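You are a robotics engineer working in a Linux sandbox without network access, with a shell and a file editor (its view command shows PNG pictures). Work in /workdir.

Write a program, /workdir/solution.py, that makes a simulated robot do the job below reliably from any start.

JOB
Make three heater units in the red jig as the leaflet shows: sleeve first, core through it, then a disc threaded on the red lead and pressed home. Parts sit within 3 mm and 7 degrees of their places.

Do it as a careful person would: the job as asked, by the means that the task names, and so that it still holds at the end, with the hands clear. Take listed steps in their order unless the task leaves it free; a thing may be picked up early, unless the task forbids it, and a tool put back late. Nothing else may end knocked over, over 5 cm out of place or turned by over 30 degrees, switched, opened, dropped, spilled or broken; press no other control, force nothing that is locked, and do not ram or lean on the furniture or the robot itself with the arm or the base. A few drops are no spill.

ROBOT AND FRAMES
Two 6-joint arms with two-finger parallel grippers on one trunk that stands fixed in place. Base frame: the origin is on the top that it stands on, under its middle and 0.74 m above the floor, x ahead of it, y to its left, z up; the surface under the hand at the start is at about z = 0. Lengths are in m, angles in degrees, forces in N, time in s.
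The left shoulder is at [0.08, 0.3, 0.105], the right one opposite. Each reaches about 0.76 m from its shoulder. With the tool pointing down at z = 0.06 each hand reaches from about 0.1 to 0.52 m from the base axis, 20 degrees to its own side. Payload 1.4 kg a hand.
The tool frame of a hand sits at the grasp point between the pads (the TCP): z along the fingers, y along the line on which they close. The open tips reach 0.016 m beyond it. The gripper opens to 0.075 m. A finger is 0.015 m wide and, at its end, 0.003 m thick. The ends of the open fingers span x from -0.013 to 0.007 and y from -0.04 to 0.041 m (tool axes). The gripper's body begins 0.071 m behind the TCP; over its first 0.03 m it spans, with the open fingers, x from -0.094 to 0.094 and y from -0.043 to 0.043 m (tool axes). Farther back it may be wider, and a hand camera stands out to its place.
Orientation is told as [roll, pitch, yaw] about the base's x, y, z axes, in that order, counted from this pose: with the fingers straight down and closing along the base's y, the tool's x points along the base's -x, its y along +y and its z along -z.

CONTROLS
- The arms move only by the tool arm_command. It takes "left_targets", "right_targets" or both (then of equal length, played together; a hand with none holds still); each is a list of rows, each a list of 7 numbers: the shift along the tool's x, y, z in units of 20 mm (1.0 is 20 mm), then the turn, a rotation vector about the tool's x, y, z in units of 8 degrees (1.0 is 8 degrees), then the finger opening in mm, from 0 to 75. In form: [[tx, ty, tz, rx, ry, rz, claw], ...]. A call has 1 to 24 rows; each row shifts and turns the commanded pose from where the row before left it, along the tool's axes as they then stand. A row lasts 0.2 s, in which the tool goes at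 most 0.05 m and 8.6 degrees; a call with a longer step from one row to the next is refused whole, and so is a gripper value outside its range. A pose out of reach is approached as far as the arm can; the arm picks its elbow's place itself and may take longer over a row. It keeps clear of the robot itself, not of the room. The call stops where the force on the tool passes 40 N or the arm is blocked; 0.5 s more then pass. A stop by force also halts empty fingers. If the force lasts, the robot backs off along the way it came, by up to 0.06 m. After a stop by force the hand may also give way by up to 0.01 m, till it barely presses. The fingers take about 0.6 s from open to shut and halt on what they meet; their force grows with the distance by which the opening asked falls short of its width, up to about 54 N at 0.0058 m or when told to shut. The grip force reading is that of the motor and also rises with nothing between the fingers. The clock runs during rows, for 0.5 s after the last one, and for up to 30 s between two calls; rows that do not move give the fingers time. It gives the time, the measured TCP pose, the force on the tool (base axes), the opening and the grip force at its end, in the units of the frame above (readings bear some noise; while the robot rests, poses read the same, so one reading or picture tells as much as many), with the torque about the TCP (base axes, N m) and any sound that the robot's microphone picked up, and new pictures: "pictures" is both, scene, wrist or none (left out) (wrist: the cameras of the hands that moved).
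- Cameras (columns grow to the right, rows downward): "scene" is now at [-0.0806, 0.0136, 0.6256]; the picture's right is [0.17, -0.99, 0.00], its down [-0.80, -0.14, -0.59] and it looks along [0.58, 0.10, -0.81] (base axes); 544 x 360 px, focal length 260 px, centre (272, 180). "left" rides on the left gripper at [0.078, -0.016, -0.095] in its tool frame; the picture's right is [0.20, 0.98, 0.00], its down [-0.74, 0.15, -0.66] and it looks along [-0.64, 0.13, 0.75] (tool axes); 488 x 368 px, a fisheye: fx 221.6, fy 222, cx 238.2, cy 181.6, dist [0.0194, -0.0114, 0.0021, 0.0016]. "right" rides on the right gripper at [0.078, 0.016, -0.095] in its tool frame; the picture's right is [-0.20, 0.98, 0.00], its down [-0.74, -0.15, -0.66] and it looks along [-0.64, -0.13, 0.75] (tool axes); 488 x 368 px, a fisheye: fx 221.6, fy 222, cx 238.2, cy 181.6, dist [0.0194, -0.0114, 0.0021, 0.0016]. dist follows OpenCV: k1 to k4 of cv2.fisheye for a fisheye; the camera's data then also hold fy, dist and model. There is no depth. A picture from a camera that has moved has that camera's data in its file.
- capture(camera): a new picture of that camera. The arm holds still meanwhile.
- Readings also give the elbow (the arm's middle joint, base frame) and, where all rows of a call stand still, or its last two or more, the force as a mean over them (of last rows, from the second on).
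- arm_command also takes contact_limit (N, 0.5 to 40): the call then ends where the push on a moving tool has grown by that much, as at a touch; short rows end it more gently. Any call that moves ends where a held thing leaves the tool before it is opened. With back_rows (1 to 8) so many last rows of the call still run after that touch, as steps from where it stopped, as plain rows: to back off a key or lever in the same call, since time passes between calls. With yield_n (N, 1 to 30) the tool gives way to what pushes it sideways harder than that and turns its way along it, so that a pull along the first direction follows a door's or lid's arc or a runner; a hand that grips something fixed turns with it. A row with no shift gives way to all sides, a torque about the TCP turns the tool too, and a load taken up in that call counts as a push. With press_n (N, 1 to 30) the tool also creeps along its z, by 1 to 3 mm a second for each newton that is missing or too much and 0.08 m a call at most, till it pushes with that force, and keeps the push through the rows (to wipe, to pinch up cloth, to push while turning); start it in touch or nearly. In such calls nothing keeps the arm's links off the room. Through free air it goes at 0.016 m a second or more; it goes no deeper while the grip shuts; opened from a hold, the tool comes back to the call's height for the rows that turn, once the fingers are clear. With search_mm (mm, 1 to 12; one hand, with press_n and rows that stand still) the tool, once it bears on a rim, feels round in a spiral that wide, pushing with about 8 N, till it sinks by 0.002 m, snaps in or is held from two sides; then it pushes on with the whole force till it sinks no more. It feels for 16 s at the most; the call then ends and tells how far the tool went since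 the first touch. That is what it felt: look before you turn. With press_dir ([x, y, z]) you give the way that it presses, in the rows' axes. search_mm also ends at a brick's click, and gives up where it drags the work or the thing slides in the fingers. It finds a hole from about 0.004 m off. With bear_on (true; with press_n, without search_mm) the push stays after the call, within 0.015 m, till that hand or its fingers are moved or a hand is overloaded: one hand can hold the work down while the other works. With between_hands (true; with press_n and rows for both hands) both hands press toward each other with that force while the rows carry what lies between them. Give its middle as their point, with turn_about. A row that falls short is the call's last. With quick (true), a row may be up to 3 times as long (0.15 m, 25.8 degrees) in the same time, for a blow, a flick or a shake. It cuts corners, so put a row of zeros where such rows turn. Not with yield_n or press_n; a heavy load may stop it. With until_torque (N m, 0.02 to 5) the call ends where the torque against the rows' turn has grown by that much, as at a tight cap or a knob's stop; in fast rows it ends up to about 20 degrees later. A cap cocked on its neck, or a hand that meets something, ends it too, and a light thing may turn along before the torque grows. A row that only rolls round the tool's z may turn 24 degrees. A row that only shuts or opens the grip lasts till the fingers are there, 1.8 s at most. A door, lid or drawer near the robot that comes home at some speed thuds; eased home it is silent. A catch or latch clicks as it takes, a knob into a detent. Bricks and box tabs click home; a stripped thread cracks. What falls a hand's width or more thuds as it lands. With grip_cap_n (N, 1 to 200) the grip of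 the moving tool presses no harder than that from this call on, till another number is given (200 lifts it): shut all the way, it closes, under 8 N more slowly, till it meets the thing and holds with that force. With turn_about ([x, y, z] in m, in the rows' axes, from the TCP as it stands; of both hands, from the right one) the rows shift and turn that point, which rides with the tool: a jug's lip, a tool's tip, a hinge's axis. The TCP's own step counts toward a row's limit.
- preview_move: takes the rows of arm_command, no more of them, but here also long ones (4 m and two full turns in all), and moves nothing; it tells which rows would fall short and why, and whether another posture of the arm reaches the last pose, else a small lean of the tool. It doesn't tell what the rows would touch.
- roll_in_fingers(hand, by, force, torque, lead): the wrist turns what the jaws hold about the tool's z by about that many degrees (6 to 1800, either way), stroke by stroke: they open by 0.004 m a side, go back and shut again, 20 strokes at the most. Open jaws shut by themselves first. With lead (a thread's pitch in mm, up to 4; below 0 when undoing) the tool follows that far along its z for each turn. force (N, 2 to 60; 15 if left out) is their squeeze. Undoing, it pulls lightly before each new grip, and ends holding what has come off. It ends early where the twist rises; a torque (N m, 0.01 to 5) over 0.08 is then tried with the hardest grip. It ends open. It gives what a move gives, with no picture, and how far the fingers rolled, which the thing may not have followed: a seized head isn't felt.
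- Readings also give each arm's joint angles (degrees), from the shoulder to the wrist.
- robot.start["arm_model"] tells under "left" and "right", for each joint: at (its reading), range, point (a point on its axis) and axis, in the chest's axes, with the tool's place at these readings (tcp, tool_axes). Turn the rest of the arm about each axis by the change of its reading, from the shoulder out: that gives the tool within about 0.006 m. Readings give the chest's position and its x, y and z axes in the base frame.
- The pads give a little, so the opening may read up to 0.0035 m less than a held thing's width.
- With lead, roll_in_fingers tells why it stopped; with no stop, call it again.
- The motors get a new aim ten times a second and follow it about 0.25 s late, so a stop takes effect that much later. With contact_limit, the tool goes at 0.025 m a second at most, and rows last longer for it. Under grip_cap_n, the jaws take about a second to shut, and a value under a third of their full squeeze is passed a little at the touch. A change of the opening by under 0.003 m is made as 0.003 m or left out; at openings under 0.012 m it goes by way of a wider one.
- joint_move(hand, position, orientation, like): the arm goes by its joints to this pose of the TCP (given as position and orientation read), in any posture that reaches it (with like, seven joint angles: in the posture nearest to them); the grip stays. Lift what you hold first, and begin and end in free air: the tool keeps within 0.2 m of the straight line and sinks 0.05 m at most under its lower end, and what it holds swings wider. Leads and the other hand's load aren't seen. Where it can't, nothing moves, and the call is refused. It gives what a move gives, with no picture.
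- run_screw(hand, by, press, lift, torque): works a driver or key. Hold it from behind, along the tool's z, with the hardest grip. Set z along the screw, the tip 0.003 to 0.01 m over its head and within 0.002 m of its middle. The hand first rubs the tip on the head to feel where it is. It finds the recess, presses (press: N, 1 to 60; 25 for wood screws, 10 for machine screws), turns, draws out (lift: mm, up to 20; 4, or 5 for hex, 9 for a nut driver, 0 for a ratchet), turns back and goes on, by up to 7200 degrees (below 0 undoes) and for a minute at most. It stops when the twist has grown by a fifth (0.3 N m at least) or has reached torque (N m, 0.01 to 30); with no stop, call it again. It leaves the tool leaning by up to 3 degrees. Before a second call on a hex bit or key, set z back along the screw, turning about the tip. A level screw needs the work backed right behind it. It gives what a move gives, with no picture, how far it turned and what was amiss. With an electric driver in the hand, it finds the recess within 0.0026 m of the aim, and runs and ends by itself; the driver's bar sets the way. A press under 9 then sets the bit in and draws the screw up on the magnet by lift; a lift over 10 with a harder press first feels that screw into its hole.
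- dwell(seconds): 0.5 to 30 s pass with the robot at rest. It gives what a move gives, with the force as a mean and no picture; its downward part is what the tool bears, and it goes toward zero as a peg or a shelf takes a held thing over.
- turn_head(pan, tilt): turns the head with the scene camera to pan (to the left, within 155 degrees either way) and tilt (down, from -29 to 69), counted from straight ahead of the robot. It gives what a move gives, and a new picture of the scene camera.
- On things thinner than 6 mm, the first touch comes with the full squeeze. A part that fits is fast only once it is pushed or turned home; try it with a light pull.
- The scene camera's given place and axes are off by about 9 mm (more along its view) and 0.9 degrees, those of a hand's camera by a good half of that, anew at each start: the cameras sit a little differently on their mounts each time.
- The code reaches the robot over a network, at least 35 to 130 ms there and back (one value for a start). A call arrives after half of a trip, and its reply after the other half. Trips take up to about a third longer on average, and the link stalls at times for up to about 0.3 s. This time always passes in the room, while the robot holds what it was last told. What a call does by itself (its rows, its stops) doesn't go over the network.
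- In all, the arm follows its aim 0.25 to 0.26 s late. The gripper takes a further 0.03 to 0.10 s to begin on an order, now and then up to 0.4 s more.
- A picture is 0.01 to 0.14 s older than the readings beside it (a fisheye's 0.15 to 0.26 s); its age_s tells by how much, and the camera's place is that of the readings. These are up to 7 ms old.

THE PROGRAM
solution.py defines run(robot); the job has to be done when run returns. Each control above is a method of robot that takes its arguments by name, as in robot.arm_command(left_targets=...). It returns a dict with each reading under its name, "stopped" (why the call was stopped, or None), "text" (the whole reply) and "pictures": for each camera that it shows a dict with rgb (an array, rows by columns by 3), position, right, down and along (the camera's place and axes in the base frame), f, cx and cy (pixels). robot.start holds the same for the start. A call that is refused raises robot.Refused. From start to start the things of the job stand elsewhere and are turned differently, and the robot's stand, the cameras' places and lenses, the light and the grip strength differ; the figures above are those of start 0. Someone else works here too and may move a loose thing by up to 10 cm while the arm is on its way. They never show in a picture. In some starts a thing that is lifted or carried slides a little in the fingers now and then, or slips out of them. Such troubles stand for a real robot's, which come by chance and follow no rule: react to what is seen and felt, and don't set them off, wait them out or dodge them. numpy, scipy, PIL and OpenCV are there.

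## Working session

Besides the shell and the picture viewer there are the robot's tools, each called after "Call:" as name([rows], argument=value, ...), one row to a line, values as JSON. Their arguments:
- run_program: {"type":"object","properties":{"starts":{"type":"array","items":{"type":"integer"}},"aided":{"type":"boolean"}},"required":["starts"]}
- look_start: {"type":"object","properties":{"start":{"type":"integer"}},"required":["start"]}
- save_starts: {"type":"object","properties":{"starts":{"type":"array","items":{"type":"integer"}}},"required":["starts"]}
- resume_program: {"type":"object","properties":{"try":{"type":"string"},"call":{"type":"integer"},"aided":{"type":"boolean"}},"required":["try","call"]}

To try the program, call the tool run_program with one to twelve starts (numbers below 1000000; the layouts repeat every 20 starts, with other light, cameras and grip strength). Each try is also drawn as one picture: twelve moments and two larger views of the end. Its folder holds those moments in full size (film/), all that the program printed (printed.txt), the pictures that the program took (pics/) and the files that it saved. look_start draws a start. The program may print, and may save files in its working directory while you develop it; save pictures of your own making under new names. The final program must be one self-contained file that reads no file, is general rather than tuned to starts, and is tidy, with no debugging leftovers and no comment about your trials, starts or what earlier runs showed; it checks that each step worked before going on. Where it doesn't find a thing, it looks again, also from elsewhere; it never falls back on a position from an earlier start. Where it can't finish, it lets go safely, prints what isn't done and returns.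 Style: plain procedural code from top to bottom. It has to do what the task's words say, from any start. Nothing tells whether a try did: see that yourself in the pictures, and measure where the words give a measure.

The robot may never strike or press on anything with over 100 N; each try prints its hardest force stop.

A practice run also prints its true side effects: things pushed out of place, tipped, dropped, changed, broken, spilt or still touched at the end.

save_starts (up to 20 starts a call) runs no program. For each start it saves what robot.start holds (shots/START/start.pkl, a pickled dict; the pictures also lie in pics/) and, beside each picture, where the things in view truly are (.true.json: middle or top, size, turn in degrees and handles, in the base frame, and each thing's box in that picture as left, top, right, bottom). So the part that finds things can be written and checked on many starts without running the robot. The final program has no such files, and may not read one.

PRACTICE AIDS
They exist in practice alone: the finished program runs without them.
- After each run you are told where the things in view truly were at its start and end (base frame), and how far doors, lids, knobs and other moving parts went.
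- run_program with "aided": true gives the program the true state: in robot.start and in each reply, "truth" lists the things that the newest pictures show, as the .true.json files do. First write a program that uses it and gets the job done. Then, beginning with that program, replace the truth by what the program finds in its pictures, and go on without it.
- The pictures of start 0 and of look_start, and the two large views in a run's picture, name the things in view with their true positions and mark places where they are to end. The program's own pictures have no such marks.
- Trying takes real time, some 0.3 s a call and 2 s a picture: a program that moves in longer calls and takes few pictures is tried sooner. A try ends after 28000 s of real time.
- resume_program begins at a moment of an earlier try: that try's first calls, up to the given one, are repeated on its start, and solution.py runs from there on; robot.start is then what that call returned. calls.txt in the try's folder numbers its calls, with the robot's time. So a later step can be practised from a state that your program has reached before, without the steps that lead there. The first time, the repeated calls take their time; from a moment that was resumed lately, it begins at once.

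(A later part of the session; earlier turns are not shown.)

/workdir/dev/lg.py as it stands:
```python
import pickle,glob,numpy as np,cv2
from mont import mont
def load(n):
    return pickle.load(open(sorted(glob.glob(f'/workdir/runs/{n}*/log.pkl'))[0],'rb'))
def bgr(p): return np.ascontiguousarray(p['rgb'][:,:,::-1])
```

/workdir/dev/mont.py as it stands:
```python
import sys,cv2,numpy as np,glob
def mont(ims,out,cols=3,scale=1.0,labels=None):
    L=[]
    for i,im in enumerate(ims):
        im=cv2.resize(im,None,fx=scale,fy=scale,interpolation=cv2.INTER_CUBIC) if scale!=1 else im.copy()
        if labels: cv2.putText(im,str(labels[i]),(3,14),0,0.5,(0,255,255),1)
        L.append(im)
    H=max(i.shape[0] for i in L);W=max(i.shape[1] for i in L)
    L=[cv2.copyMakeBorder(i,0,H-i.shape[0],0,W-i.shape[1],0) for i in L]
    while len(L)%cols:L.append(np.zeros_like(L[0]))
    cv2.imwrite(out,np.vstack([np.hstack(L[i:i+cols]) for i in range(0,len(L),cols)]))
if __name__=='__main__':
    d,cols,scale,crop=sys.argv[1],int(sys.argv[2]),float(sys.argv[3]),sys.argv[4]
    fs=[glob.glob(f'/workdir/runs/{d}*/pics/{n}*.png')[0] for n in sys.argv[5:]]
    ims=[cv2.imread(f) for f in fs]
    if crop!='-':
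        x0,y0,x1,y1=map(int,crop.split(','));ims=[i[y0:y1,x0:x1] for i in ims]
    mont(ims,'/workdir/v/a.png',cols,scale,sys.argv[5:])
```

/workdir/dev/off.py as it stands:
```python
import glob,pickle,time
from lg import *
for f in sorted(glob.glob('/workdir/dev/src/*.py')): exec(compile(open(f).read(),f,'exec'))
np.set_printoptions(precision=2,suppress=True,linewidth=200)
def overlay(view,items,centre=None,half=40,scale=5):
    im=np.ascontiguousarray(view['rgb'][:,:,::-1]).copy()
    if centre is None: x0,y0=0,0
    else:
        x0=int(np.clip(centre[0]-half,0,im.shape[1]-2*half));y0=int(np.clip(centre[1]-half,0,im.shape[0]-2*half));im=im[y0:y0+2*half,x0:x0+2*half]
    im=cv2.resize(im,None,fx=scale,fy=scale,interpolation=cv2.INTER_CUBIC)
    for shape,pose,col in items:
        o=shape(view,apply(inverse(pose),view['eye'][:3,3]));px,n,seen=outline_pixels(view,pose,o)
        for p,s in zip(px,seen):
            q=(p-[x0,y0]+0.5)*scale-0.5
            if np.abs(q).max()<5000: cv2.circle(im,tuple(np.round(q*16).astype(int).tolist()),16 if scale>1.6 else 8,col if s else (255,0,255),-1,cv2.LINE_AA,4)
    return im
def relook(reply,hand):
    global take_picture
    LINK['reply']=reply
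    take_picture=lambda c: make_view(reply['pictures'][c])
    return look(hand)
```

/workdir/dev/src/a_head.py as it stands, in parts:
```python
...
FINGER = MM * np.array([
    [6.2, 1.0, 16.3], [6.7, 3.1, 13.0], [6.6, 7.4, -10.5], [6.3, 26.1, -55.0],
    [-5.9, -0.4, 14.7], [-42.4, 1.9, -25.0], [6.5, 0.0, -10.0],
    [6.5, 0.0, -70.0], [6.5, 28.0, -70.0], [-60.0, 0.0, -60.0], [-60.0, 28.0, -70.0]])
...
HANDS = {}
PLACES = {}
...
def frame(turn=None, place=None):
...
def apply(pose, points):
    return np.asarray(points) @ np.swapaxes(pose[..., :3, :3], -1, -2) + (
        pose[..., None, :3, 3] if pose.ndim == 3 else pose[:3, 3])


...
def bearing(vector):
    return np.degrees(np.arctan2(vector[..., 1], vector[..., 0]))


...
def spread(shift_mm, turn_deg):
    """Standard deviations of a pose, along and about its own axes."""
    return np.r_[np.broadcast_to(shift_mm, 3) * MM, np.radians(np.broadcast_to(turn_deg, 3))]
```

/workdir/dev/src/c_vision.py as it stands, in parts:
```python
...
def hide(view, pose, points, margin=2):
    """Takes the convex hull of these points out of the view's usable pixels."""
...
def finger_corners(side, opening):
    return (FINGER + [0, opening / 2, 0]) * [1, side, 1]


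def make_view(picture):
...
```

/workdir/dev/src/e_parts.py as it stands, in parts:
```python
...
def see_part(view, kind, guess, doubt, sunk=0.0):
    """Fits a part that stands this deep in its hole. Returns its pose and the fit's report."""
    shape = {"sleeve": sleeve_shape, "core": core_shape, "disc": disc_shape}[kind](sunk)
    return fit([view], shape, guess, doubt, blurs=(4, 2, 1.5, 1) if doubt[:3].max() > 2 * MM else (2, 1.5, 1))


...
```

```bash
cd /workdir/dev; grep -v "^ *[0-9]* *[0-9.]* *\. " ../runs/008*/log.txt | sed -n '50,$p' | grep -v "block_shape.*step \[ *-\?0\.[0-9]* *-\?[01]\.[0-9]* *-\?[0-4]" | grep -v travel| cut -c1-200
```

```text
 26  62.1   < survey pic26
 26  62.1   fit pic26 disc_shape step [ 2.26  0.86 -0.96] [ 0.18 -0.68  0.01] sh 0.71 seen 1.00 sw -0.37 sc 47
 26  62.1   fit pic26 disc_shape step [ 0.38  0.85 -1.23] [ 0.17 -0.69  0.01] sh 0.71 seen 1.00 sw -0.35 sc 47
 26  62.1   fit pic26 disc_shape step [ 0.37 -1.14 -1.21] [ 0.19 -0.69  0.01] sh 0.71 seen 1.00 sw -0.36 sc 47
 26  62.1   fit pic26 disc_shape step [ 2.04 -0.   -1.71] [-0.4  -0.66 -0.03] sh 0.79 seen 1.00 sw -0.45 sc 52
 26  62.1   fit pic26 disc_shape step [ 2.33  0.74 -1.84] [ 0.13 -0.83 -0.02] sh 0.78 seen 1.00 sw -0.45 sc 51
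 26  62.1 > choose_grip sleeve 1
 26  62.1 < choose_grip {cost:0.6902 hand:right lean:20 pick:-13.24 set:19.17 source:<278.8 -272.7 3.4|y-123.2 z-0.8,-0.9> target:<322.7 -12.6 15.5|y-90.8 z-0.0,-0.0>}
 26  62.1 > pick sleeve {cost:0.6902 hand:right lean:20 pick:-13.24 set:19.17 source:<278.8 -272.7 3.4|y-123.2 z-0.8,-0.9> target:<322.7 -12.6 15.5|y-90.8 z-0.0,-0.0>}
 29  71.7   fit pic29 block_shape step [ 4.43 -0.48  2.67] [0.52 0.77 0.48] sh 0.75 seen 1.00 sw -0.61 sc 99
 29  71.7   fit pic29 block_shape step [1.66 0.07 2.13] [0.53 0.77 0.24] sh 0.75 seen 1.00 sw -0.62 sc 99
 29  71.7   fit pic29 sleeve_shape step [-0.29  0.34  0.07] [-0.15 -0.1  -0.  ] sh 0.90 seen 1.00 sw 0.68 sc 27
 40  81.9 < pick <10.7 0.0 37.4|y-71.7 z-20.2,-0.0>
 40  81.9 > place sleeve 1 {cost:0.6902 hand:right lean:20 pick:-13.24 set:19.17 source:<278.8 -272.7 3.4|y-123.2 z-0.8,-0.9> target:<322.7 -12.6 15.5|y-90.8 z-0.0,-0.0>} <10.7 0.0 37.4|y-71.7 z-20.2,
 43  88.1   fit pic43 block_shape step [-1.05 -1.05  0.33] [-0.62 -0.34  0.1 ] sh 0.91 seen 1.00 sw 0.48 sc 129
 43  88.1   fit pic43 block_shape step [ 1.07 -2.96  3.8 ] [-0.64 -0.37  2.26] sh 0.91 seen 1.00 sw 0.49 sc 128
 43  88.1   fit pic43 sleeve_shape step [ 0.   -1.9  -0.52] [0.27 0.01 0.  ] sh 0.16 seen 0.58 sw 0.90 sc -6
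 43  88.1   held <12.6 0.6 37.2|y-71.7 z-19.9,0.1> end-mouth [-0.9  -1.16 29.37]
 49  93.2   fit pic49 sleeve_shape step [0.35 2.32 0.66] [-0.32  0.04 -0.  ] sh 0.38 seen 0.55 sw -0.58 sc -3
 49  93.2   held <10.4 -0.5 37.3|y-71.7 z-20.2,-0.1> end-mouth [ 1.36 -0.13 16.05]
 52  95.4   fit pic52 sleeve_shape step [-0.15  0.91  0.29] [-0.06 -0.06 -0.  ] sh 0.71 seen 0.53 sw 0.30 sc 12
 52  95.4   held <9.4 -0.6 37.4|y-71.7 z-20.3,-0.0> end-mouth [ 1.21 -1.01  8.27]
 56  98.3   fit pic56 sleeve_shape step [ 0.05 -0.04 -0.  ] [ 0.1  -0.39  0.01] sh 0.63 seen 0.53 sw 0.50 sc 12
 56  98.3   held <9.5 -0.7 37.4|y-71.9 z-20.3,0.4> end-mouth [-0.22  0.4   3.23]
 61 102.3   down 2 lag [ 0.16 -0.65  0.46] end-mouth [-0.    0.22  0.97] [0.9 0.7 -0.5]
 63 103.6   down 4 lag [ 0.76 -0.65  0.26] end-mouth [ 0.45  0.52 -1.05] [-0.1 0.4 1]
 65 105.0   down 6 lag [ 1.56 -0.95  0.96] end-mouth [ 1.32  0.19 -2.06] [-0.3 -0.1 1.3]
 67 106.3   down 8 lag [ 1.56 -1.05  1.16] end-mouth [ 1.71 -0.28 -4.  ] [-0.3 0.9 1]
 69 107.5   down 10 lag [ 1.86 -1.05  1.16] end-mouth [ 1.62 -0.15 -6.06] [0.2 0.2 0.5]
 71 109.0   down 13 lag [ 1.76 -1.35  0.56] end-mouth [ 1.8  -0.23 -9.74] [0.6 0.3 0.8]
 73 110.4   down 16 lag [ 1.66 -1.25  1.46] end-mouth [  1.86  -0.36 -11.86] [0.1 0.5 0.9]
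 75 111.9   down 19 lag [ 1.96 -1.25  0.56] end-mouth [  1.94  -0.23 -15.56] [0.1 0.8 -0.2]
 77 113.4   down 22 lag [ 1.66 -1.25  2.06] end-mouth [  1.83  -0.12 -16.93] [0.3 -1 5]
 79 114.8   down 25 lag [ 1.56 -1.45  4.56] end-mouth [  1.93  -0.16 -16.96] [-0.5 -0.4 9.7]
 84 119.7 > choose_grip core 1
 84 119.7 < choose_grip {cost:1.297 hand:right lean:20 pick:-289.7 set:-0.8843 source:<453.1 -139.2 5.6|y-109.7 z-0.4,1.9> target:<323.0 -11.3 5.0|y-90.9 z0.0,0.0>}
 84 119.7 > pick core {cost:1.297 hand:right lean:20 pick:-289.7 set:-0.8843 source:<453.1 -139.2 5.6|y-109.7 z-0.4,1.9> target:<323.0 -11.3 5.0|y-90.9 z0.0,0.0>}
 86 124.2   fit pic86 block_shape step [-1.76  1.98  0.06] [ 0.32 -0.3  -0.32] sh 0.54 seen 0.92 sw -0.06 sc 56
 86 124.2   fit pic86 core_shape step [-0.26  0.13 -0.  ] [ 1.36 -0.6   0.96] sh 0.82 seen 1.00 sw 0.33 sc 65
 99 137.2 < pick <18.0 -0.0 55.2|y6.6 z-20.7,0.0>
 99 137.2 > place core 1 {cost:1.297 hand:right lean:20 pick:-289.7 set:-0.8843 source:<453.1 -139.2 5.6|y-109.7 z-0.4,1.9> target:<323.0 -11.3 5.0|y-90.9 z0.0,0.0>} <18.0 -0.0 55.2|y6.6 z-20.7,0.0>
102 143.3   fit pic102 block_shape step [-1.08 -0.58  3.8 ] [ 1.8   0.58 -0.68] sh 0.94 seen 1.00 sw 0.18 sc 133
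102 143.3   fit pic102 core_shape step [-0.4   0.    0.16] [-0.02 -0.96 -0.04] sh 0.10 seen 0.37 sw -0.20 sc 2
102 143.3   fit pic102 sleeve_shape step [-0.04  0.01  1.54] [-0.05 -0.21 -0.  ] sh 0.95 seen 1.00 sw 0.56 sc 26
102 143.3      below <-0.0 0.0 -16.5|y-0.0 z-0.2,0.1>
102 143.3   held <17.6 -0.0 55.2|y6.7 z-21.7,-0.1> end-mouth [-0.26  1.68 27.  ]
108 148.8   fit pic108 block_shape step [-1.24 -0.84 -0.24] [-0.27 -0.02  0.22] sh 0.94 seen 1.00 sw 0.18 sc 133
108 148.8   fit pic108 core_shape step [ 0.67 -0.05 -0.07] [ 0.09 -1.55  0.18] sh 0.23 seen 0.36 sw 0.45 sc 4
108 148.8   fit pic108 sleeve_shape step [-0.02  0.01  1.93] [-0.05 -0.3  -0.  ] sh 0.94 seen 1.00 sw 0.58 sc 26
108 148.8      below <-0.0 0.0 -16.1|y-0.0 z-0.3,0.0>
108 148.8   held <18.2 0.1 55.0|y6.5 z-23.3,-0.2> end-mouth [-0.37 -1.31 15.69]
112 151.8   fit pic112 core_shape step [-0.89  0.37  0.13] [-0.    1.6   0.05] sh 0.13 seen 0.39 sw -0.46 sc 1
112 151.8   fit pic112 sleeve_shape step [ 0.07 -0.    2.08] [-0.09 -0.45 -0.  ] sh 0.96 seen 1.00 sw 0.48 sc 27
112 151.8      below <0.1 -0.0 -15.9|y-0.0 z-0.4,0.1>
112 151.8   held <17.4 -0.4 55.3|y6.4 z-21.7,-0.0> end-mouth [0.2  0.03 7.03]
115 154.2   fit pic115 core_shape step [ 0.05 -0.11 -0.02] [0.03 0.14 0.01] sh 0.22 seen 0.36 sw -0.03 sc 7
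115 154.2   fit pic115 sleeve_shape step [-0.17  0.02  1.32] [-0.05 -0.29 -0.  ] sh 0.95 seen 1.00 sw 0.60 sc 26
115 154.2      below <-0.2 0.0 -16.7|y-0.0 z-0.3,0.0>
115 154.2   held <17.4 -0.3 55.3|y6.4 z-21.5,0.0> end-mouth [-0.92  0.58  3.86]
122 159.7   down 2 lag [0.37 0.17 0.24] end-mouth [-0.   -0.86 -0.25] [0.6 0.5 -0.5]
124 160.9   down 4 lag [0.07 0.67 0.94] end-mouth [-0.12 -0.84 -1.41] [0.3 1.1 0.6]
126 162.4   down 6 lag [1.07 0.57 1.04] end-mouth [ 0.53 -0.18 -3.14] [-0.4 -0.2 0.8]
128 163.6   down 8 lag [0.37 0.17 0.64] end-mouth [-0.25 -0.81 -5.53] [0.5 0.7 0.6]
130 164.8   down 10 lag [0.17 0.27 0.84] end-mouth [-0.35 -0.96 -7.27] [0.1 0.3 0.8]
132 166.2   down 13 lag [0.47 0.47 0.74] end-mouth [ -0.01  -0.61 -10.71] [0.5 1 -0.7]
134 167.7   down 16 lag [0.67 0.57 0.94] end-mouth [  0.03  -0.55 -13.3 ] [-0.9 0 0.1]
136 169.1   down 19 lag [ 0.37  0.17 -0.06] end-mouth [ -0.4   -1.01 -17.02] [0.7 0.6 1.6]
138 170.5   down 22 lag [0.47 0.57 0.44] end-mouth [ -0.15  -0.68 -19.82] [-1 -1 0.9]
140 171.9   down 25 lag [0.57 0.77 0.74] end-mouth [  0.08  -0.42 -22.41] [-0.6 -0.1 -0.1]
142 173.4   down 28 lag [0.67 0.67 0.94] end-mouth [  0.04  -0.55 -25.2 ] [1.8 -0.1 0.2]
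144 174.8   down 31 lag [0.37 1.07 0.14] end-mouth [  0.06  -0.51 -29.07] [0.3 0.9 0.5]
146 176.2   down 34 lag [0.37 0.77 0.54] end-mouth [  0.06  -0.56 -31.52] [-0.6 0 0.7]
148 177.7   down 37 lag [0.27 0.77 0.74] end-mouth [  0.07  -0.66 -34.42] [-0.5 0.1 0]
150 179.2   down 40 lag [0.17 0.77 0.44] end-mouth [ -0.03  -0.82 -37.82] [0.4 0.3 0.1]
152 180.6   down 43 lag [0.17 0.77 0.34] end-mouth [ -0.04  -0.89 -41.01] [0.8 0.4 0.3]
154 182.1   down 46 lag [-0.23  0.87  2.44] end-mouth [  0.05  -0.86 -41.18] [0.1 -0.4 5.3]
156 183.5   down 49 lag [-0.43  0.37  4.74] end-mouth [  0.17  -0.76 -41.29] [-2.1 0 12.4]
161 188.3 > choose_grip disc 1
161 188.3   PREVIEW left hand would fall short: row 4, 5, 6 (row 4: the arm would meet the other arm; short by 0.127 m and 0.0 degrees; no clear posture reaches the last pose from here)
161 188.3   PREVIEW left hand would fall short: row 4, 5, 6 (row 4: the arm would meet the other arm; short by 0.151 m and 6.0 degrees; no clear posture reaches the last pose from here)
161 188.3   PREVIEW left hand would fall short: row 4, 5, 6 (row 4: the arm would meet the other arm; short by 0.151 m and 6.0 degrees; no clear posture reaches the last pose from here)
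161 188.3   PREVIEW left hand would fall short: row 4, 5, 6 (row 4: the arm would meet the other arm; short by 0.151 m and 6.0 degrees; no clear posture reaches the last pose from here)
161 188.3   PREVIEW left hand would fall short: row 4, 5, 6 (row 4: the arm would meet the other arm; short by 0.123 m and 4.0 degrees; no clear posture reaches the last pose from here)
161 188.3   PREVIEW left hand would fall short: row 4, 5, 6 (row 4: the arm would meet the other arm; short by 0.129 m and 6.0 degrees; no clear posture reaches the last pose from here)
161 188.3   PREVIEW left hand would fall short: row 4, 5, 6 (row 4: the arm would meet the other arm; short by 0.124 m and 6.0 degrees; no clear posture reaches the last pose from here)
161 188.3   PREVIEW left hand would fall short: row 4, 5, 6 (row 4: the arm would meet the other arm; short by 0.153 m and 0.0 degrees; no clear posture reaches the last pose from here)
161 188.3   PREVIEW left hand would fall short: row 4, 5, 6 (row 4: the arm would meet the other arm; short by 0.153 m and 0.0 degrees; no clear posture reaches the last pose from here)
161 188.3   PREVIEW left hand would fall short: row 4, 5, 6 (row 4: the arm would meet the other arm; short by 0.153 m and 0.0 degrees; no clear posture reaches the last pose from here)
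161 188.3   PREVIEW left hand would fall short: row 4, 5, 6 (row 4: the arm would meet the other arm; short by 0.125 m and 0.0 degrees; no clear posture reaches the last pose from here)
161 188.3   PREVIEW left hand would fall short: row 4, 5, 6 (row 4: the arm would meet the other arm; short by 0.15 m and 12.0 degrees; no clear posture reaches the last pose from here)
161 188.3   PREVIEW left hand would fall short: row 4, 5, 6 (row 4: the arm would meet the other arm; short by 0.15 m and 12.0 degrees; no clear posture reaches the last pose from here)
161 188.3   PREVIEW left hand would fall short: row 4, 5, 6 (row 4: the arm would meet the other arm; short by 0.15 m and 12.0 degrees; no clear posture reaches the last pose from here)
161 188.3   PREVIEW left hand would fall short: row 4, 5, 6 (row 4: the arm would meet the other arm; short by 0.12 m and 9.0 degrees; no clear posture reaches the last pose from here)
161 188.3   PREVIEW left hand would fall short: row 4, 5, 6 (row 4: the arm would meet the other arm; short by 0.121 m and 0.0 degrees; no clear posture reaches the last pose from here)
161 188.3   PREVIEW left hand would fall short: row 4, 5, 6 (row 4: the arm would meet the other arm; short by 0.131 m and 0.0 degrees; no clear posture reaches the last pose from here)
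161 188.3   PREVIEW left hand would fall short: row 4, 5, 6 (row 4: the arm would meet the other arm; short by 0.144 m and 6.0 degrees; no clear posture reaches the last pose from here)
161 188.3   PREVIEW left hand would fall short: row 4, 5, 6 (row 4: the arm would meet the other arm; short by 0.143 m and 6.0 degrees; no clear posture reaches the last pose from here)
161 188.3   PREVIEW left hand would fall short: row 4, 5, 6 (row 4: the arm would meet the other arm; short by 0.144 m and 6.0 degrees; no clear posture reaches the last pose from here)
161 188.3   PREVIEW left hand would fall short: row 4, 5, 6 (row 4: the arm would meet the other arm; short by 0.143 m and 6.0 degrees; no clear posture reaches the last pose from here)
161 188.3   PREVIEW left hand would fall short: row 4, 5, 6 (row 4: the arm would meet the other arm; short by 0.144 m and 6.0 degrees; no clear posture reaches the last pose from here)
161 188.3   PREVIEW left hand would fall short: row 4, 5, 6 (row 4: the arm would meet the other arm; short by 0.143 m and 6.0 degrees; no clear posture reaches the last pose from here)
161 188.3   PREVIEW left hand would fall short: row 4, 5, 6 (row 4: the arm would meet the other arm; short by 0.122 m and 4.0 degrees; no clear posture reaches the last pose from here)
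161 188.3   PREVIEW left hand would fall short: row 4, 5, 6 (row 4: the arm would meet the other arm; short by 0.128 m and 4.0 degrees; no clear posture reaches the last pose from here)
161 188.3   PREVIEW left hand would fall short: row 4, 5, 6 (row 4: the arm would meet the other arm; short by 0.121 m and 5.0 degrees; no clear posture reaches the last pose from here)
161 188.3   PREVIEW left hand would fall short: row 4, 5, 6 (row 4: the arm would meet the other arm; short by 0.135 m and 6.0 degrees; no clear posture reaches the last pose from here)
161 188.3   PREVIEW left hand would fall short: row 4, 5, 6 (row 4: the arm would meet the other arm; short by 0.121 m and 5.0 degrees; no clear posture reaches the last pose from here)
161 188.3   PREVIEW left hand would fall short: row 4, 5, 6 (row 4: the arm would meet the other arm; short by 0.128 m and 6.0 degrees; no clear posture reaches the last pose from here)
161 188.3   PREVIEW left hand would fall short: row 4, 5, 6 (row 4: the arm would meet the other arm; short by 0.145 m and 0.0 degrees; no clear posture reaches the last pose from here)
161 188.3   PREVIEW left hand would fall short: row 4, 5, 6 (row 4: the arm would meet the other arm; short by 0.146 m and 0.0 degrees; no clear posture reaches the last pose from here)
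161 188.3   PREVIEW left hand would fall short: row 4, 5, 6 (row 4: the arm would meet the other arm; short by 0.145 m and 0.0 degrees; no clear posture reaches the last pose from here)
161 188.3   PREVIEW left hand would fall short: row 4, 5, 6 (row 4: the arm would meet the other arm; short by 0.146 m and 0.0 degrees; no clear posture reaches the last pose from here)
161 188.3   PREVIEW left hand would fall short: row 4, 5, 6 (row 4: the arm would meet the other arm; short by 0.145 m and 0.0 degrees; no clear posture reaches the last pose from here)
161 188.3   PREVIEW left hand would fall short: row 4, 5, 6 (row 4: the arm would meet the other arm; short by 0.146 m and 0.0 degrees; no clear posture reaches the last pose from here)
161 188.3   PREVIEW left hand would fall short: row 4, 5, 6 (row 4: the arm would meet the other arm; short by 0.124 m and 0.0 degrees; no clear posture reaches the last pose from here)
161 188.3   PREVIEW left hand would fall short: row 4, 5, 6 (row 4: the arm would meet the other arm; short by 0.131 m and 0.0 degrees; no clear posture reaches the last pose from here)
161 188.3   PREVIEW left hand would fall short: row 4, 5, 6 (row 4: the arm would meet the other arm; short by 0.143 m and 11.0 degrees; no clear posture reaches the last pose from here)
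161 188.3   PREVIEW left hand would fall short: row 4, 5, 6 (row 4: the arm would meet the other arm; short by 0.142 m and 11.0 degrees; no clear posture reaches the last pose from here)
161 188.3   PREVIEW left hand would fall short: row 4, 5, 6 (row 4: the arm would meet the other arm; short by 0.143 m and 11.0 degrees; no clear posture reaches the last pose from here)
161 188.3   PREVIEW left hand would fall short: row 4, 5, 6 (row 4: the arm would meet the other arm; short by 0.142 m and 11.0 degrees; no clear posture reaches the last pose from here)
161 188.3   PREVIEW left hand would fall short: row 4, 5, 6 (row 4: the arm would meet the other arm; short by 0.143 m and 11.0 degrees; no clear posture reaches the last pose from here)
161 188.3   PREVIEW left hand would fall short: row 4, 5, 6 (row 4: the arm would meet the other arm; short by 0.142 m and 11.0 degrees; no clear posture reaches the last pose from here)
161 188.3   PREVIEW left hand would fall short: row 4, 5, 6 (row 4: the arm would meet the other arm; short by 0.122 m and 9.0 degrees; no clear posture reaches the last pose from here)
161 188.3   PREVIEW left hand would fall short: row 4, 5, 6 (row 4: the arm would meet the other arm; short by 0.125 m and 9.0 degrees; no clear posture reaches the last pose from here)
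161 188.3   PREVIEW left hand would fall short: row 4, 5, 6 (row 4: the arm would meet the other arm; short by 0.136 m and 0.0 degrees; no clear posture reaches the last pose from here)
161 188.3   PREVIEW left hand would fall short: row 4, 5, 6 (row 4: the arm would meet the other arm; short by 0.127 m and 5.0 degrees; no clear posture reaches the last pose from here)
161 188.3   PREVIEW left hand would fall short: row 4, 5, 6 (row 4: the arm would meet the other arm; short by 0.127 m and 5.0 degrees; no clear posture reaches the last pose from here)
161 188.3   PREVIEW left hand would fall short: row 4, 5, 6 (row 4: the arm would meet the other arm; short by 0.127 m and 5.0 degrees; no clear posture reaches the last pose from here)
161 188.3   PREVIEW left hand would fall short: row 4, 5, 6 (row 4: the arm would meet the other arm; short by 0.132 m and 4.0 degrees; no clear posture reaches the last pose from here)
161 188.3   PREVIEW left hand would fall short: row 4, 5, 6 (row 4: the arm would meet the other arm; short by 0.141 m and 6.0 degrees; no clear posture reaches the last pose from here)
161 188.3   PREVIEW left hand would fall short: row 4, 5, 6 (row 4: the arm would meet the other arm; short by 0.131 m and 6.0 degrees; no clear posture reaches the last pose from here)
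161 188.3   PREVIEW left hand would fall short: row 4, 5, 6 (row 4: the arm would meet the other arm; short by 0.13 m and 0.0 degrees; no clear posture reaches the last pose from here)
161 188.3   PREVIEW left hand would fall short: row 4, 5, 6 (row 4: the arm would meet the other arm; short by 0.13 m and 0.0 degrees; no clear posture reaches the last pose from here)
161 188.3   PREVIEW left hand would fall short: row 4, 5, 6 (row 4: the arm would meet the other arm; short by 0.13 m and 0.0 degrees; no clear posture reaches the last pose from here)
161 188.3   PREVIEW left hand would fall short: row 4, 5, 6 (row 4: the arm would meet the other arm; short by 0.139 m and 0.0 degrees; no clear posture reaches the last pose from here)
161 188.3   PREVIEW left hand would fall short: row 4, 5, 6 (row 4: the arm would meet the other arm; short by 0.124 m and 10.0 degrees; no clear posture reaches the last pose from here)
161 188.3   PREVIEW left hand would fall short: row 4, 5, 6 (row 4: the arm would meet the other arm; short by 0.124 m and 10.0 degrees; no clear posture reaches the last pose from here)
161 188.3   PREVIEW left hand would fall short: row 4, 5, 6 (row 4: the arm would meet the other arm; short by 0.125 m and 10.0 degrees; no clear posture reaches the last pose from here)
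161 188.3   PREVIEW left hand would fall short: row 4, 5, 6 (row 4: the arm would meet the other arm; short by 0.127 m and 9.0 degrees; no clear posture reaches the last pose from here)
161 188.3   PREVIEW left hand would fall short: row 4, 5, 6 (row 4: the arm would meet the other arm; short by 0.131 m and 6.0 degrees; no clear posture reaches the last pose from here)
161 188.3   PREVIEW left hand would fall short: row 4, 5, 6 (row 4: the arm would meet the other arm; short by 0.137 m and 11.0 degrees; no clear posture reaches the last pose from here)
161 188.3   PREVIEW left hand would fall short: row 4, 5, 6 (row 4: the arm would meet the other arm; short by 0.137 m and 11.0 degrees; no clear posture reaches the last pose from here)
161 188.3   PREVIEW left hand would fall short: row 4, 5, 6 (row 4: the arm would meet the other arm; short by 0.137 m and 11.0 degrees; no clear posture reaches the last pose from here)
161 188.3   PREVIEW left hand would fall short: row 4, 5, 6 (row 4: the arm would meet the other arm; short by 0.122 m and 9.0 degrees; no clear posture reaches the last pose from here)
161 188.3   PREVIEW left hand would fall short: row 4, 5, 6 (row 4: the arm would meet the other arm; short by 0.132 m and 12.0 degrees; no clear posture reaches the last pose from here)
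161 188.3   PREVIEW left hand would fall short: row 4, 5, 6 (row 4: the arm would meet the other arm; short by 0.138 m and 16.0 degrees; no clear posture reaches the last pose from here)
161 188.3   PREVIEW left hand would fall short: row 4, 5, 6 (row 4: the arm would meet the other arm; short by 0.14 m and 16.0 degrees; no clear posture reaches the last pose from here)
161 188.3   PREVIEW left hand would fall short: row 4, 5, 6 (row 4: the arm would meet the other arm; short by 0.138 m and 16.0 degrees; no clear posture reaches the last pose from here)
161 188.3   PREVIEW left hand would fall short: row 4, 5, 6 (row 4: the arm would meet the other arm; short by 0.124 m and 13.0 degrees; no clear posture reaches the last pose from here)
161 188.3   PREVIEW left hand would fall short: row 4, 5, 6 (row 4: the arm would meet the other arm; short by 0.129 m and 0.0 degrees; no clear posture reaches the last pose from here)
161 188.3   PREVIEW left hand would fall short: row 4, 5, 6 (row 4: the arm would meet the other arm; short by 0.136 m and 5.0 degrees; no clear posture reaches the last pose from here)
161 188.3   PREVIEW left hand would fall short: row 4, 5, 6 (row 4: the arm would meet the other arm; short by 0.136 m and 5.0 degrees; no clear posture reaches the last pose from here)
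161 188.3   PREVIEW left hand would fall short: row 4, 5, 6 (row 4: the arm would meet the other arm; short by 0.136 m and 5.0 degrees; no clear posture reaches the last pose from here)
161 188.3   PREVIEW left hand would fall short: row 4, 5, 6 (row 4: the arm would meet the other arm; short by 0.121 m and 4.0 degrees; no clear posture reaches the last pose from here)
161 188.3 < choose_grip {cost:1.956 hand:right lean:35 pick:59.97 set:19.6 source:<352.0 206.0 2.3|y-0.0 z-0.7,0.4> target:<322.8 -12.3 56.9|y-90.4 z-0.0,-0.0>}
161 188.3 > pick disc {cost:1.956 hand:right lean:35 pick:59.97 set:19.6 source:<352.0 206.0 2.3|y-0.0 z-0.7,0.4> target:<322.8 -12.3 56.9|y-90.4 z-0.0,-0.0>}
164 199.5   fit pic164 disc_shape step [ 6.44 17.48  4.55] [ 0.85 -0.1  -0.01] sh 0.78 seen 1.00 sw 0.95 sc 44
168 202.9   fit pic168 disc_shape step [0.64 0.44 1.23] [0.38 0.08 0.  ] sh 0.75 seen 1.00 sw 1.24 sc 46
172 205.8   fit pic172 disc_shape step [ 0.31 -0.19 -0.01] [-0.01  0.03  0.01] sh 0.75 seen 1.00 sw 1.16 sc 47
182 213.1   fit pic182 disc_shape step [-0.21  0.19 -0.11] [-0.08  0.    0.  ] sh 0.76 seen 1.00 sw 1.15 sc 47
186 217.9 < pick <10.2 -0.0 20.9|y-115.1 z-35.1,0.0>
186 217.9 > place disc 1 {cost:1.956 hand:right lean:35 pick:59.97 set:19.6 source:<352.0 206.0 2.3|y-0.0 z-0.7,0.4> target:<322.8 -12.3 56.9|y-90.4 z-0.0,-0.0>} <10.2 -0.0 20.9|y-115.1 z-35.1,0.0>
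188 222.1   fit pic188 block_shape step [-2.88 -0.96  5.51] [ 0.51 -0.38 -3.36] sh 0.90 seen 1.00 sw 0.52 sc 126
188 222.1   fit pic188 disc_shape step [-0.52 -0.6  -0.55] [-0.35 -0.55 -0.09] sh 0.27 seen 0.87 sw -0.19 sc 13
188 222.1   fit pic188 core_shape step [0.46 0.13 1.13] [-1.25 -0.21  4.79] sh 0.87 seen 1.00 sw 0.43 sc 54
188 222.1      below <0.5 0.1 -26.9|y4.8 z-0.3,1.2>
188 222.1   held <11.1 0.2 20.9|y-115.4 z-35.2,0.7> end-mouth [-3.89 -0.37 25.17]
192 225.7   fit pic192 disc_shape step [-0.95 -0.51 -0.84] [ 0.55 -0.09 -0.02] sh 0.27 seen 0.88 sw -0.72 sc 8
192 225.7   fit pic192 core_shape step [0.42 0.15 1.06] [-1.14 -0.1   3.51] sh 0.87 seen 1.00 sw 0.42 sc 54
192 225.7      below <0.4 0.2 -26.9|y3.5 z-0.1,1.1>
192 225.7   held <12.3 0.7 21.1|y-115.4 z-34.7,0.5> end-mouth [-1.67  1.2  14.12]
202 233.2   fit pic202 disc_shape step [0.74 0.13 0.48] [-0.16  1.02 -0.07] sh 0.20 seen 0.88 sw 0.19 sc 10
202 233.2   held <11.7 0.1 20.9|y-114.8 z-35.3,-0.3> end-mouth [ 0.52 -0.7   8.41]
212 240.8   fit pic212 disc_shape step [-0.21  0.89  0.43] [-0.52  1.22 -0.04] sh 0.26 seen 0.87 sw -0.22 sc 12
212 240.8   held <10.9 0.8 21.0|y-114.1 z-36.3,-1.1> end-mouth [0.81 0.59 3.68]
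223 249.4   down 2 lag [-0.23  0.75 -1.06] end-mouth [-1.1  -0.38 -0.14] [0.2 0.9 -0.3]
225 250.9   down 4 lag [-0.13  0.55 -0.56] end-mouth [-0.92 -0.04 -1.34] [0.4 -0.5 0.3]
227 252.1   down 6 lag [-0.73  1.35  0.14] end-mouth [-1.04  0.04 -2.64] [-0.5 0.3 0.3]
229 253.3   down 8 lag [ 0.07  1.45 -0.16] end-mouth [-0.49  0.64 -5.06] [0.8 0.3 0.9]
231 254.7   down 10 lag [0.37 1.05 1.44] end-mouth [-0.26  0.9  -5.29] [-1.5 -0.4 4.4]
233 256.1   down 13 lag [0.47 0.95 3.44] end-mouth [-0.03  0.82 -5.52] [-2.9 -2.6 9.8]
235 257.5   down 16 lag [0.67 0.95 5.64] end-mouth [-0.04  1.11 -5.55] [-5.2 -1.9 14.4]
237 259.0   down 19 lag [0.47 0.95 7.84] end-mouth [-0.04  1.34 -5.6 ] [-7.4 -4.6 18.9]
239 260.4   down 22 lag [0.27 1.05 9.64] end-mouth [ 0.13  1.17 -5.7 ] [-9 -4.6 20.6]
244 265.3 END {jig:<324.1 -11.7 31.9|y-90.8 z0.0,0.0> tray:<350.0 238.0 16.0|y-156.0 z0.0,0.0> sleeve holder:<306.3 -233.1 16.5|y-122.5 z-0.0,-0.0> core holder:<454.3 -137.7 26.6|y-113.6 z-0.0,-0.0>} 
```

View /workdir/runs/008_start0/film.png

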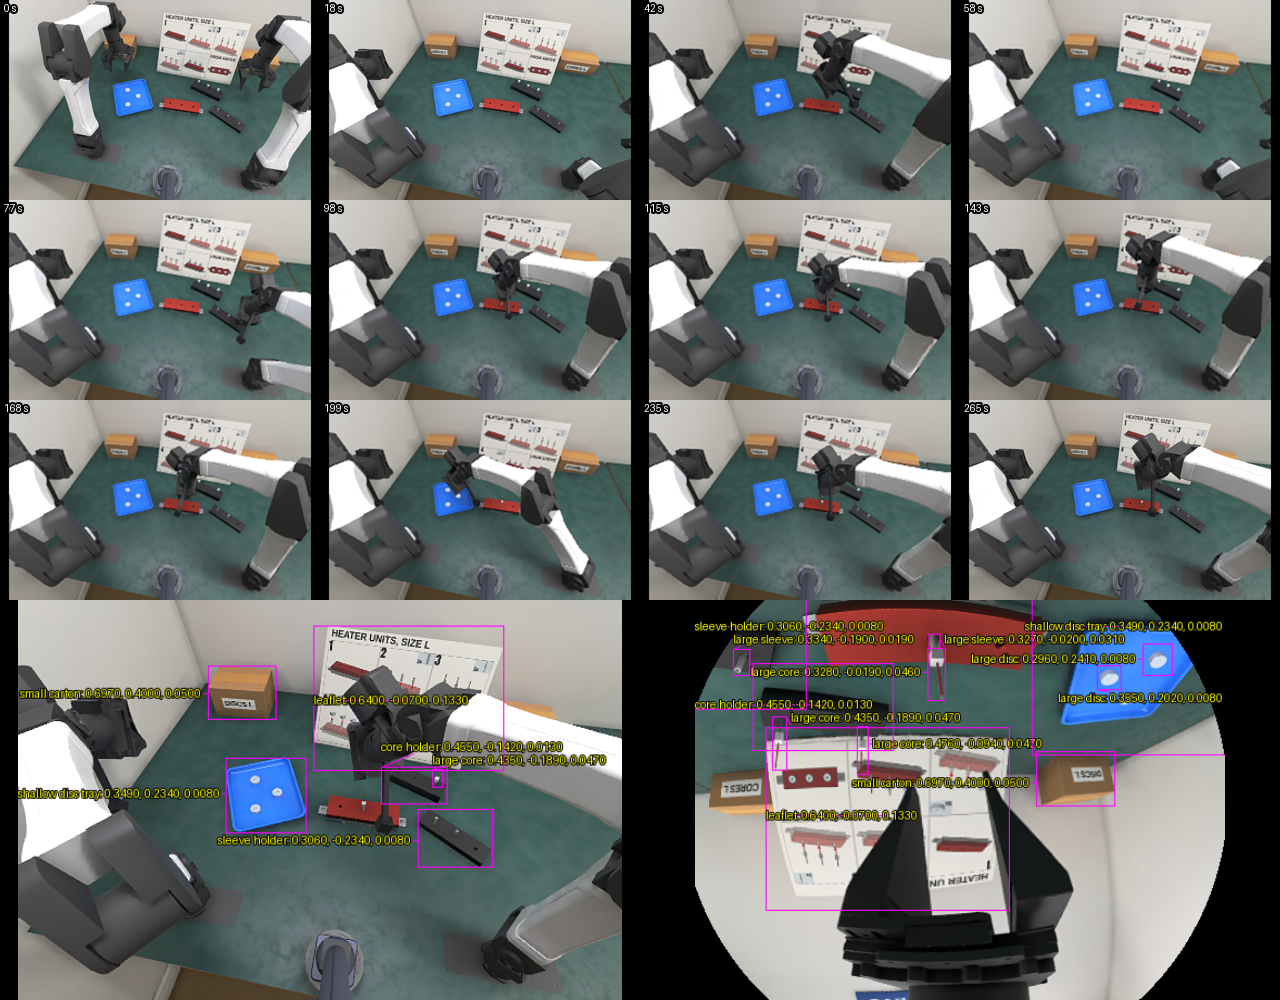

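```bash
cd /workdir/dev; python3 show.py 008 5 3.6 40 43 49 52 56 56r 102 108 112 115 115r 164 172 182 184r 188; sed -n '/^1[678][0-9] /p' ../runs/008*/log.txt | grep -v PREVIEW | sed -n '8,45p' | cut -c1-150
```

```text
163 199.5   < travel True
164 199.5   fit pic164 disc_shape step [ 6.44 17.48  4.55] [ 0.85 -0.1  -0.01] sh 0.78 seen 1.00 sw 0.95 sc 44
165 200.5   . right 1 lag [0.05 1.66 0.8 ] [-1.6 -2.6 -1.1] 0.04 0.1
166 202.1   . right 5 lag [-0.35  0.66  1.2 ] [0.2 -0.5 0.4] 0.04 0
167 202.9   . right 1 lag [-0.39  0.31 -0.06] [0.5 0.7 -0.2] 0.04 0
168 202.9   fit pic168 disc_shape step [0.64 0.44 1.23] [0.38 0.08 0.  ] sh 0.75 seen 1.00 sw 1.24 sc 46
169 204.2   . right 2 lag [-0.57  1.22  2.06] [0.6 0.7 4.2] 0.04 0
170 205.0   . right 1 lag [-0.56  1.58  3.  ] [-0.1 0.6 4.1] 0.04 0
171 205.8   . right 1 lag [-0.28  1.69  2.86] [0.2 0.6 4.5] 0.04 0
172 205.8   fit pic172 disc_shape step [ 0.31 -0.19 -0.01] [-0.01  0.03  0.01] sh 0.75 seen 1.00 sw 1.16 sc 47
173 207.0   . right 2 lag [-0.38  1.62  4.57] [-1.2 -1.5 4.1] 0.04 0.1
174 207.7   . right 1 lag [-0.25  2.45  6.17] [-0.7 -2.5 8.3] 0.04 0.1
175 208.5   . right 1 lag [0.07 3.02 6.47] [-1 -0.2 6.6] 0.04 0.1
176 209.3   . right 1 lag [0.39 3.02 6.47] [-0.7 -0.7 6.1] 0.04 0
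177 210.1   . right 1 lag [0.68 3.12 6.47] [-1 0 6.8] 0.04 0.1
178 210.8   . right 1 lag [0.68 3.22 6.37] [-0.4 -1.1 7.9] 0.04 0
179 211.6   . right 1 lag [0.76 3.32 6.37] [-0.5 -0.5 6.6] 0.04 0.1
180 212.3   . right 1 lag [0.85 3.32 6.37] [-0.1 -0.6 6.4] 0.04 0
181 213.1   . right 1 lag [1.03 3.42 6.37] [-0.9 -0.3 6] 0.04 0
182 213.1   fit pic182 disc_shape step [-0.21  0.19 -0.11] [-0.08  0.    0.  ] sh 0.76 seen 1.00 sw 1.15 sc 47
183 214.9   . right 4 lag [0.73 4.82 6.47] [-0.1 -1 4.6] 0 41.2
185 216.5   . right 5 lag [-0.67  1.42  0.37] [-1.1 -1.3 0.3] 0 41.9
186 217.9   . right 4 lag [-0.17  2.42  1.27] [-0.9 -0.7 0.5] 0 42
186 217.9 < pick <10.2 -0.0 20.9|y-115.1 z-35.1,0.0>
186 217.9 > place disc 1 {cost:1.956 hand:right lean:35 pick:59.97 set:19.6 source:<352.0 206.0 2.3|y-0.0 z-0.7,0.4> target:<322.8 -12.3 56.9|y-90.4 z
186 217.9   > travel right <319.3 -13.5 141.9|y-160.4 z32.8,11.1>
187 222.1     . right 18 lag [-0.99  1.03  0.42] [0.4 -0.4 0.1] 0 41.8
187 222.1   < travel True
188 222.1   fit pic188 block_shape step [-0.85  0.86  3.61] [ 0.53 -0.39  0.01] sh 0.90 seen 1.00 sw 0.51 sc 127
188 222.1   fit pic188 block_shape step [-2.88 -0.96  5.51] [ 0.51 -0.38 -3.36] sh 0.90 seen 1.00 sw 0.52 sc 126
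188 222.1   fit pic188 disc_shape step [-0.52 -0.6  -0.55] [-0.35 -0.55 -0.09] sh 0.27 seen 0.87 sw -0.19 sc 13
188 222.1   fit pic188 core_shape step [0.46 0.13 1.13] [-1.25 -0.21  4.79] sh 0.87 seen 1.00 sw 0.43 sc 54
188 222.1      below <0.5 0.1 -26.9|y4.8 z-0.3,1.2>
188 222.1   held <11.1 0.2 20.9|y-115.4 z-35.2,0.7> end-mouth [-3.89 -0.37 25.17]
189 224.1   . right 2 lag [-1.11  1.86 -0.01] [0.2 -0.3 0] 0 41.6
```

View /workdir/v/a.png

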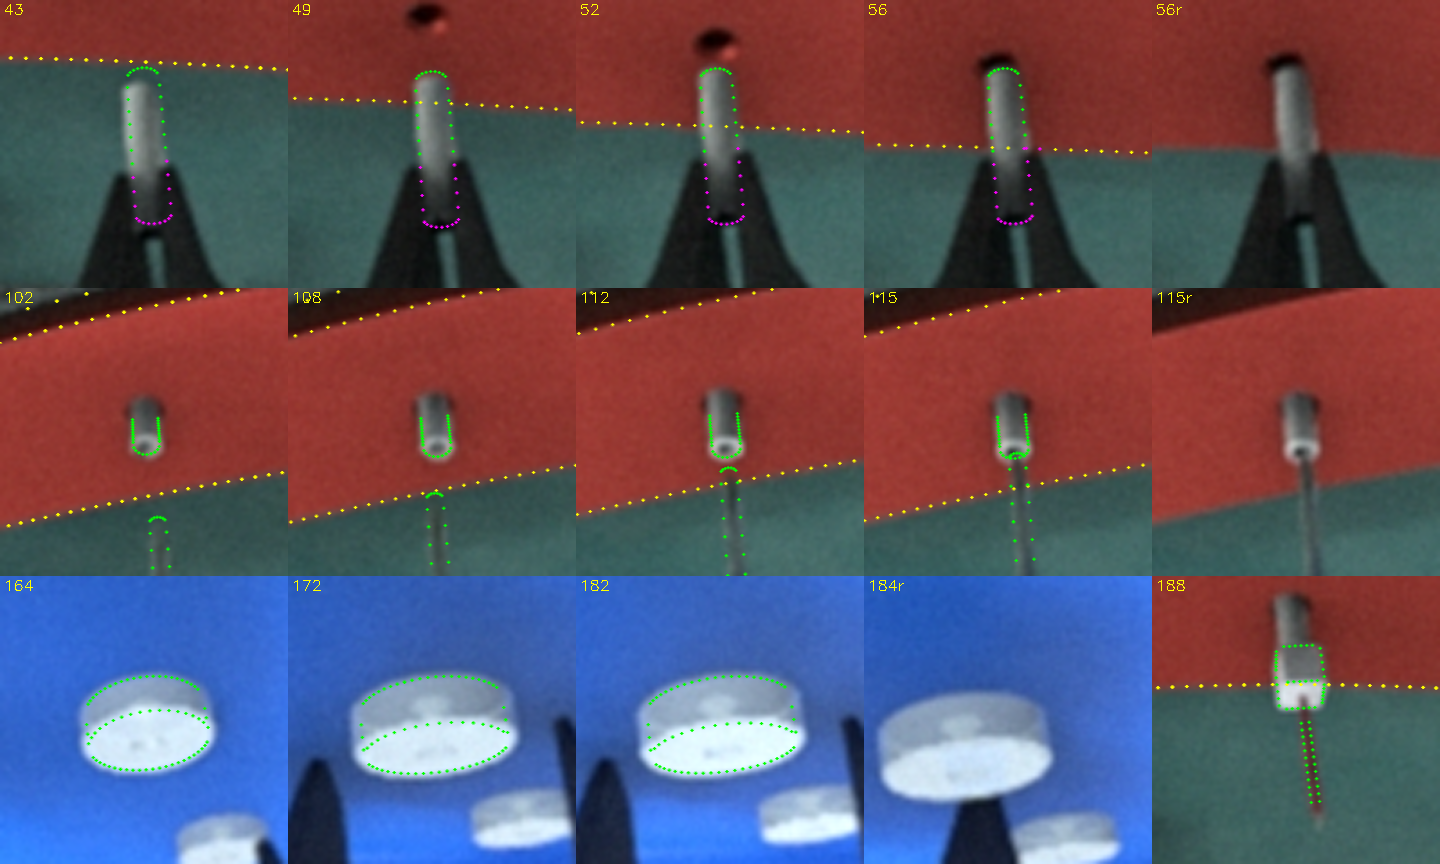

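```bash
cd /workdir/dev; cat >> off.py <<'E'
class Run:
    def __init__(s,n):
        s.d=sorted(glob.glob(f'/workdir/runs/{n}*'))[0];s.D=pickle.load(open(s.d+'/dbg.pkl','rb'))
        f=sorted(glob.glob(s.d+'/pics/*.png'),key=lambda f:(int(f.split('/')[-1].split('_')[0]),f));s.files=[x for x in f if not x.split('/')[-1].startswith('000_')]
    def view(s,n):
        p=s.D['pics'][n];v=make_view(dict(p,rgb=cv2.imread(s.files[s.D['caps'][n]])[:,:,::-1].copy()));v['eye']=p['eye'];v.pop('maps',0)
        for side in(-1,1):
            c=finger_corners(side,p['opening']);hide(v,v['tool'],c[[0,1,2,4,6]]);hide(v,v['tool'],c[2:])
        PLACES.update(p['places']);h=p['hand'];HANDS.setdefault(h,dict(base=np.array([0.06,0.3 if h=='left' else -0.3,0]),tilt=np.eye(3)))
        return v
def rep_(t,P,r): print(t,P[:3,3]*1e3,'yaw %.1f'%bearing(P[:3,0]),'tilt',np.degrees(P[:2,2]),'sh %.2f seen %.2f sw %.2f sc %.0f'%(r['share'],r['seen'],r['swell'],r['score']),r['doubt'][:3]*1e3,np.degrees(r['doubt'][3:]))
E
cat > t1.py <<'E'
exec(open('off.py').read())
R=Run('008')
for n in(164,168,172,182):
    v=R.view(n);tip=apply(v['tool'],FINGER[0]*[1,0,1]);print(n,'tip',tip*1e3)
    P,r=see_part(v,'disc',frame(None,[0.357,0.222,0.008]),spread(10,1));rep_('  ',P,r)
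ims=[]
for n in(86,96,102,123,131):
    if n in R.D['pics']:
        v=R.view(n);ims.append(overlay(v,[],(240,125),55,6))
print([n for n in R.D['pics']][8:25])
mont(ims,'/workdir/v/a.png',2)
E
python3 t1.py
```

```text
164 tip [351.34 206.36  46.98]
   [359.33 224.75   5.94] yaw -0.0 tilt [-0.43 -0.53] sh 0.79 seen 1.00 sw 1.10 sc 50 [1.51 2.04 1.46] [0.65 0.61 1.  ]
168 tip [357.77 222.49  19.42]
   [359.43 224.41   7.78] yaw -0.0 tilt [-0.35 -0.67] sh 0.76 seen 1.00 sw 1.36 sc 46 [1.13 1.42 0.76] [0.57 0.53 1.  ]
172 tip [358.78 223.41  14.42]
   [359.76 224.23   7.78] yaw 0.0 tilt [-0.3  -0.41] sh 0.77 seen 1.00 sw 1.34 sc 46 [1.07 1.34 0.64] [0.56 0.51 1.  ]
182 tip [359.19 224.49  13.98]
   [359.52 224.39   7.7 ] yaw 0.0 tilt [-0.3 -0.3] sh 0.77 seen 1.00 sw 1.32 sc 47 [1.06 1.33 0.61] [0.55 0.5  1.  ]
[36, 38, 43, 49, 52, 56, 61, 63, 65, 67, 69, 71, 73, 75, 77, 79, 82]
```

```bash
cd /workdir/dev; cat > t1.py <<'E'
exec(open('off.py').read())
R=Run('008')
print([n for n in R.D['pics']][24:40])
ims=[overlay(R.view(n),[],c,36,6) for n,c in((97,(240,125)),(115,(240,115)),(122,(240,115)),(134,(240,115)),(156,(240,135)),(159,(240,135))) if n in R.D['pics']]
mont(ims,'/workdir/v/a.png',3)
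E
python3 t1.py
```

```text
[82, 84, 86, 89, 92, 95, 97, 102, 108, 112, 115, 122, 124, 126, 128, 130]
```

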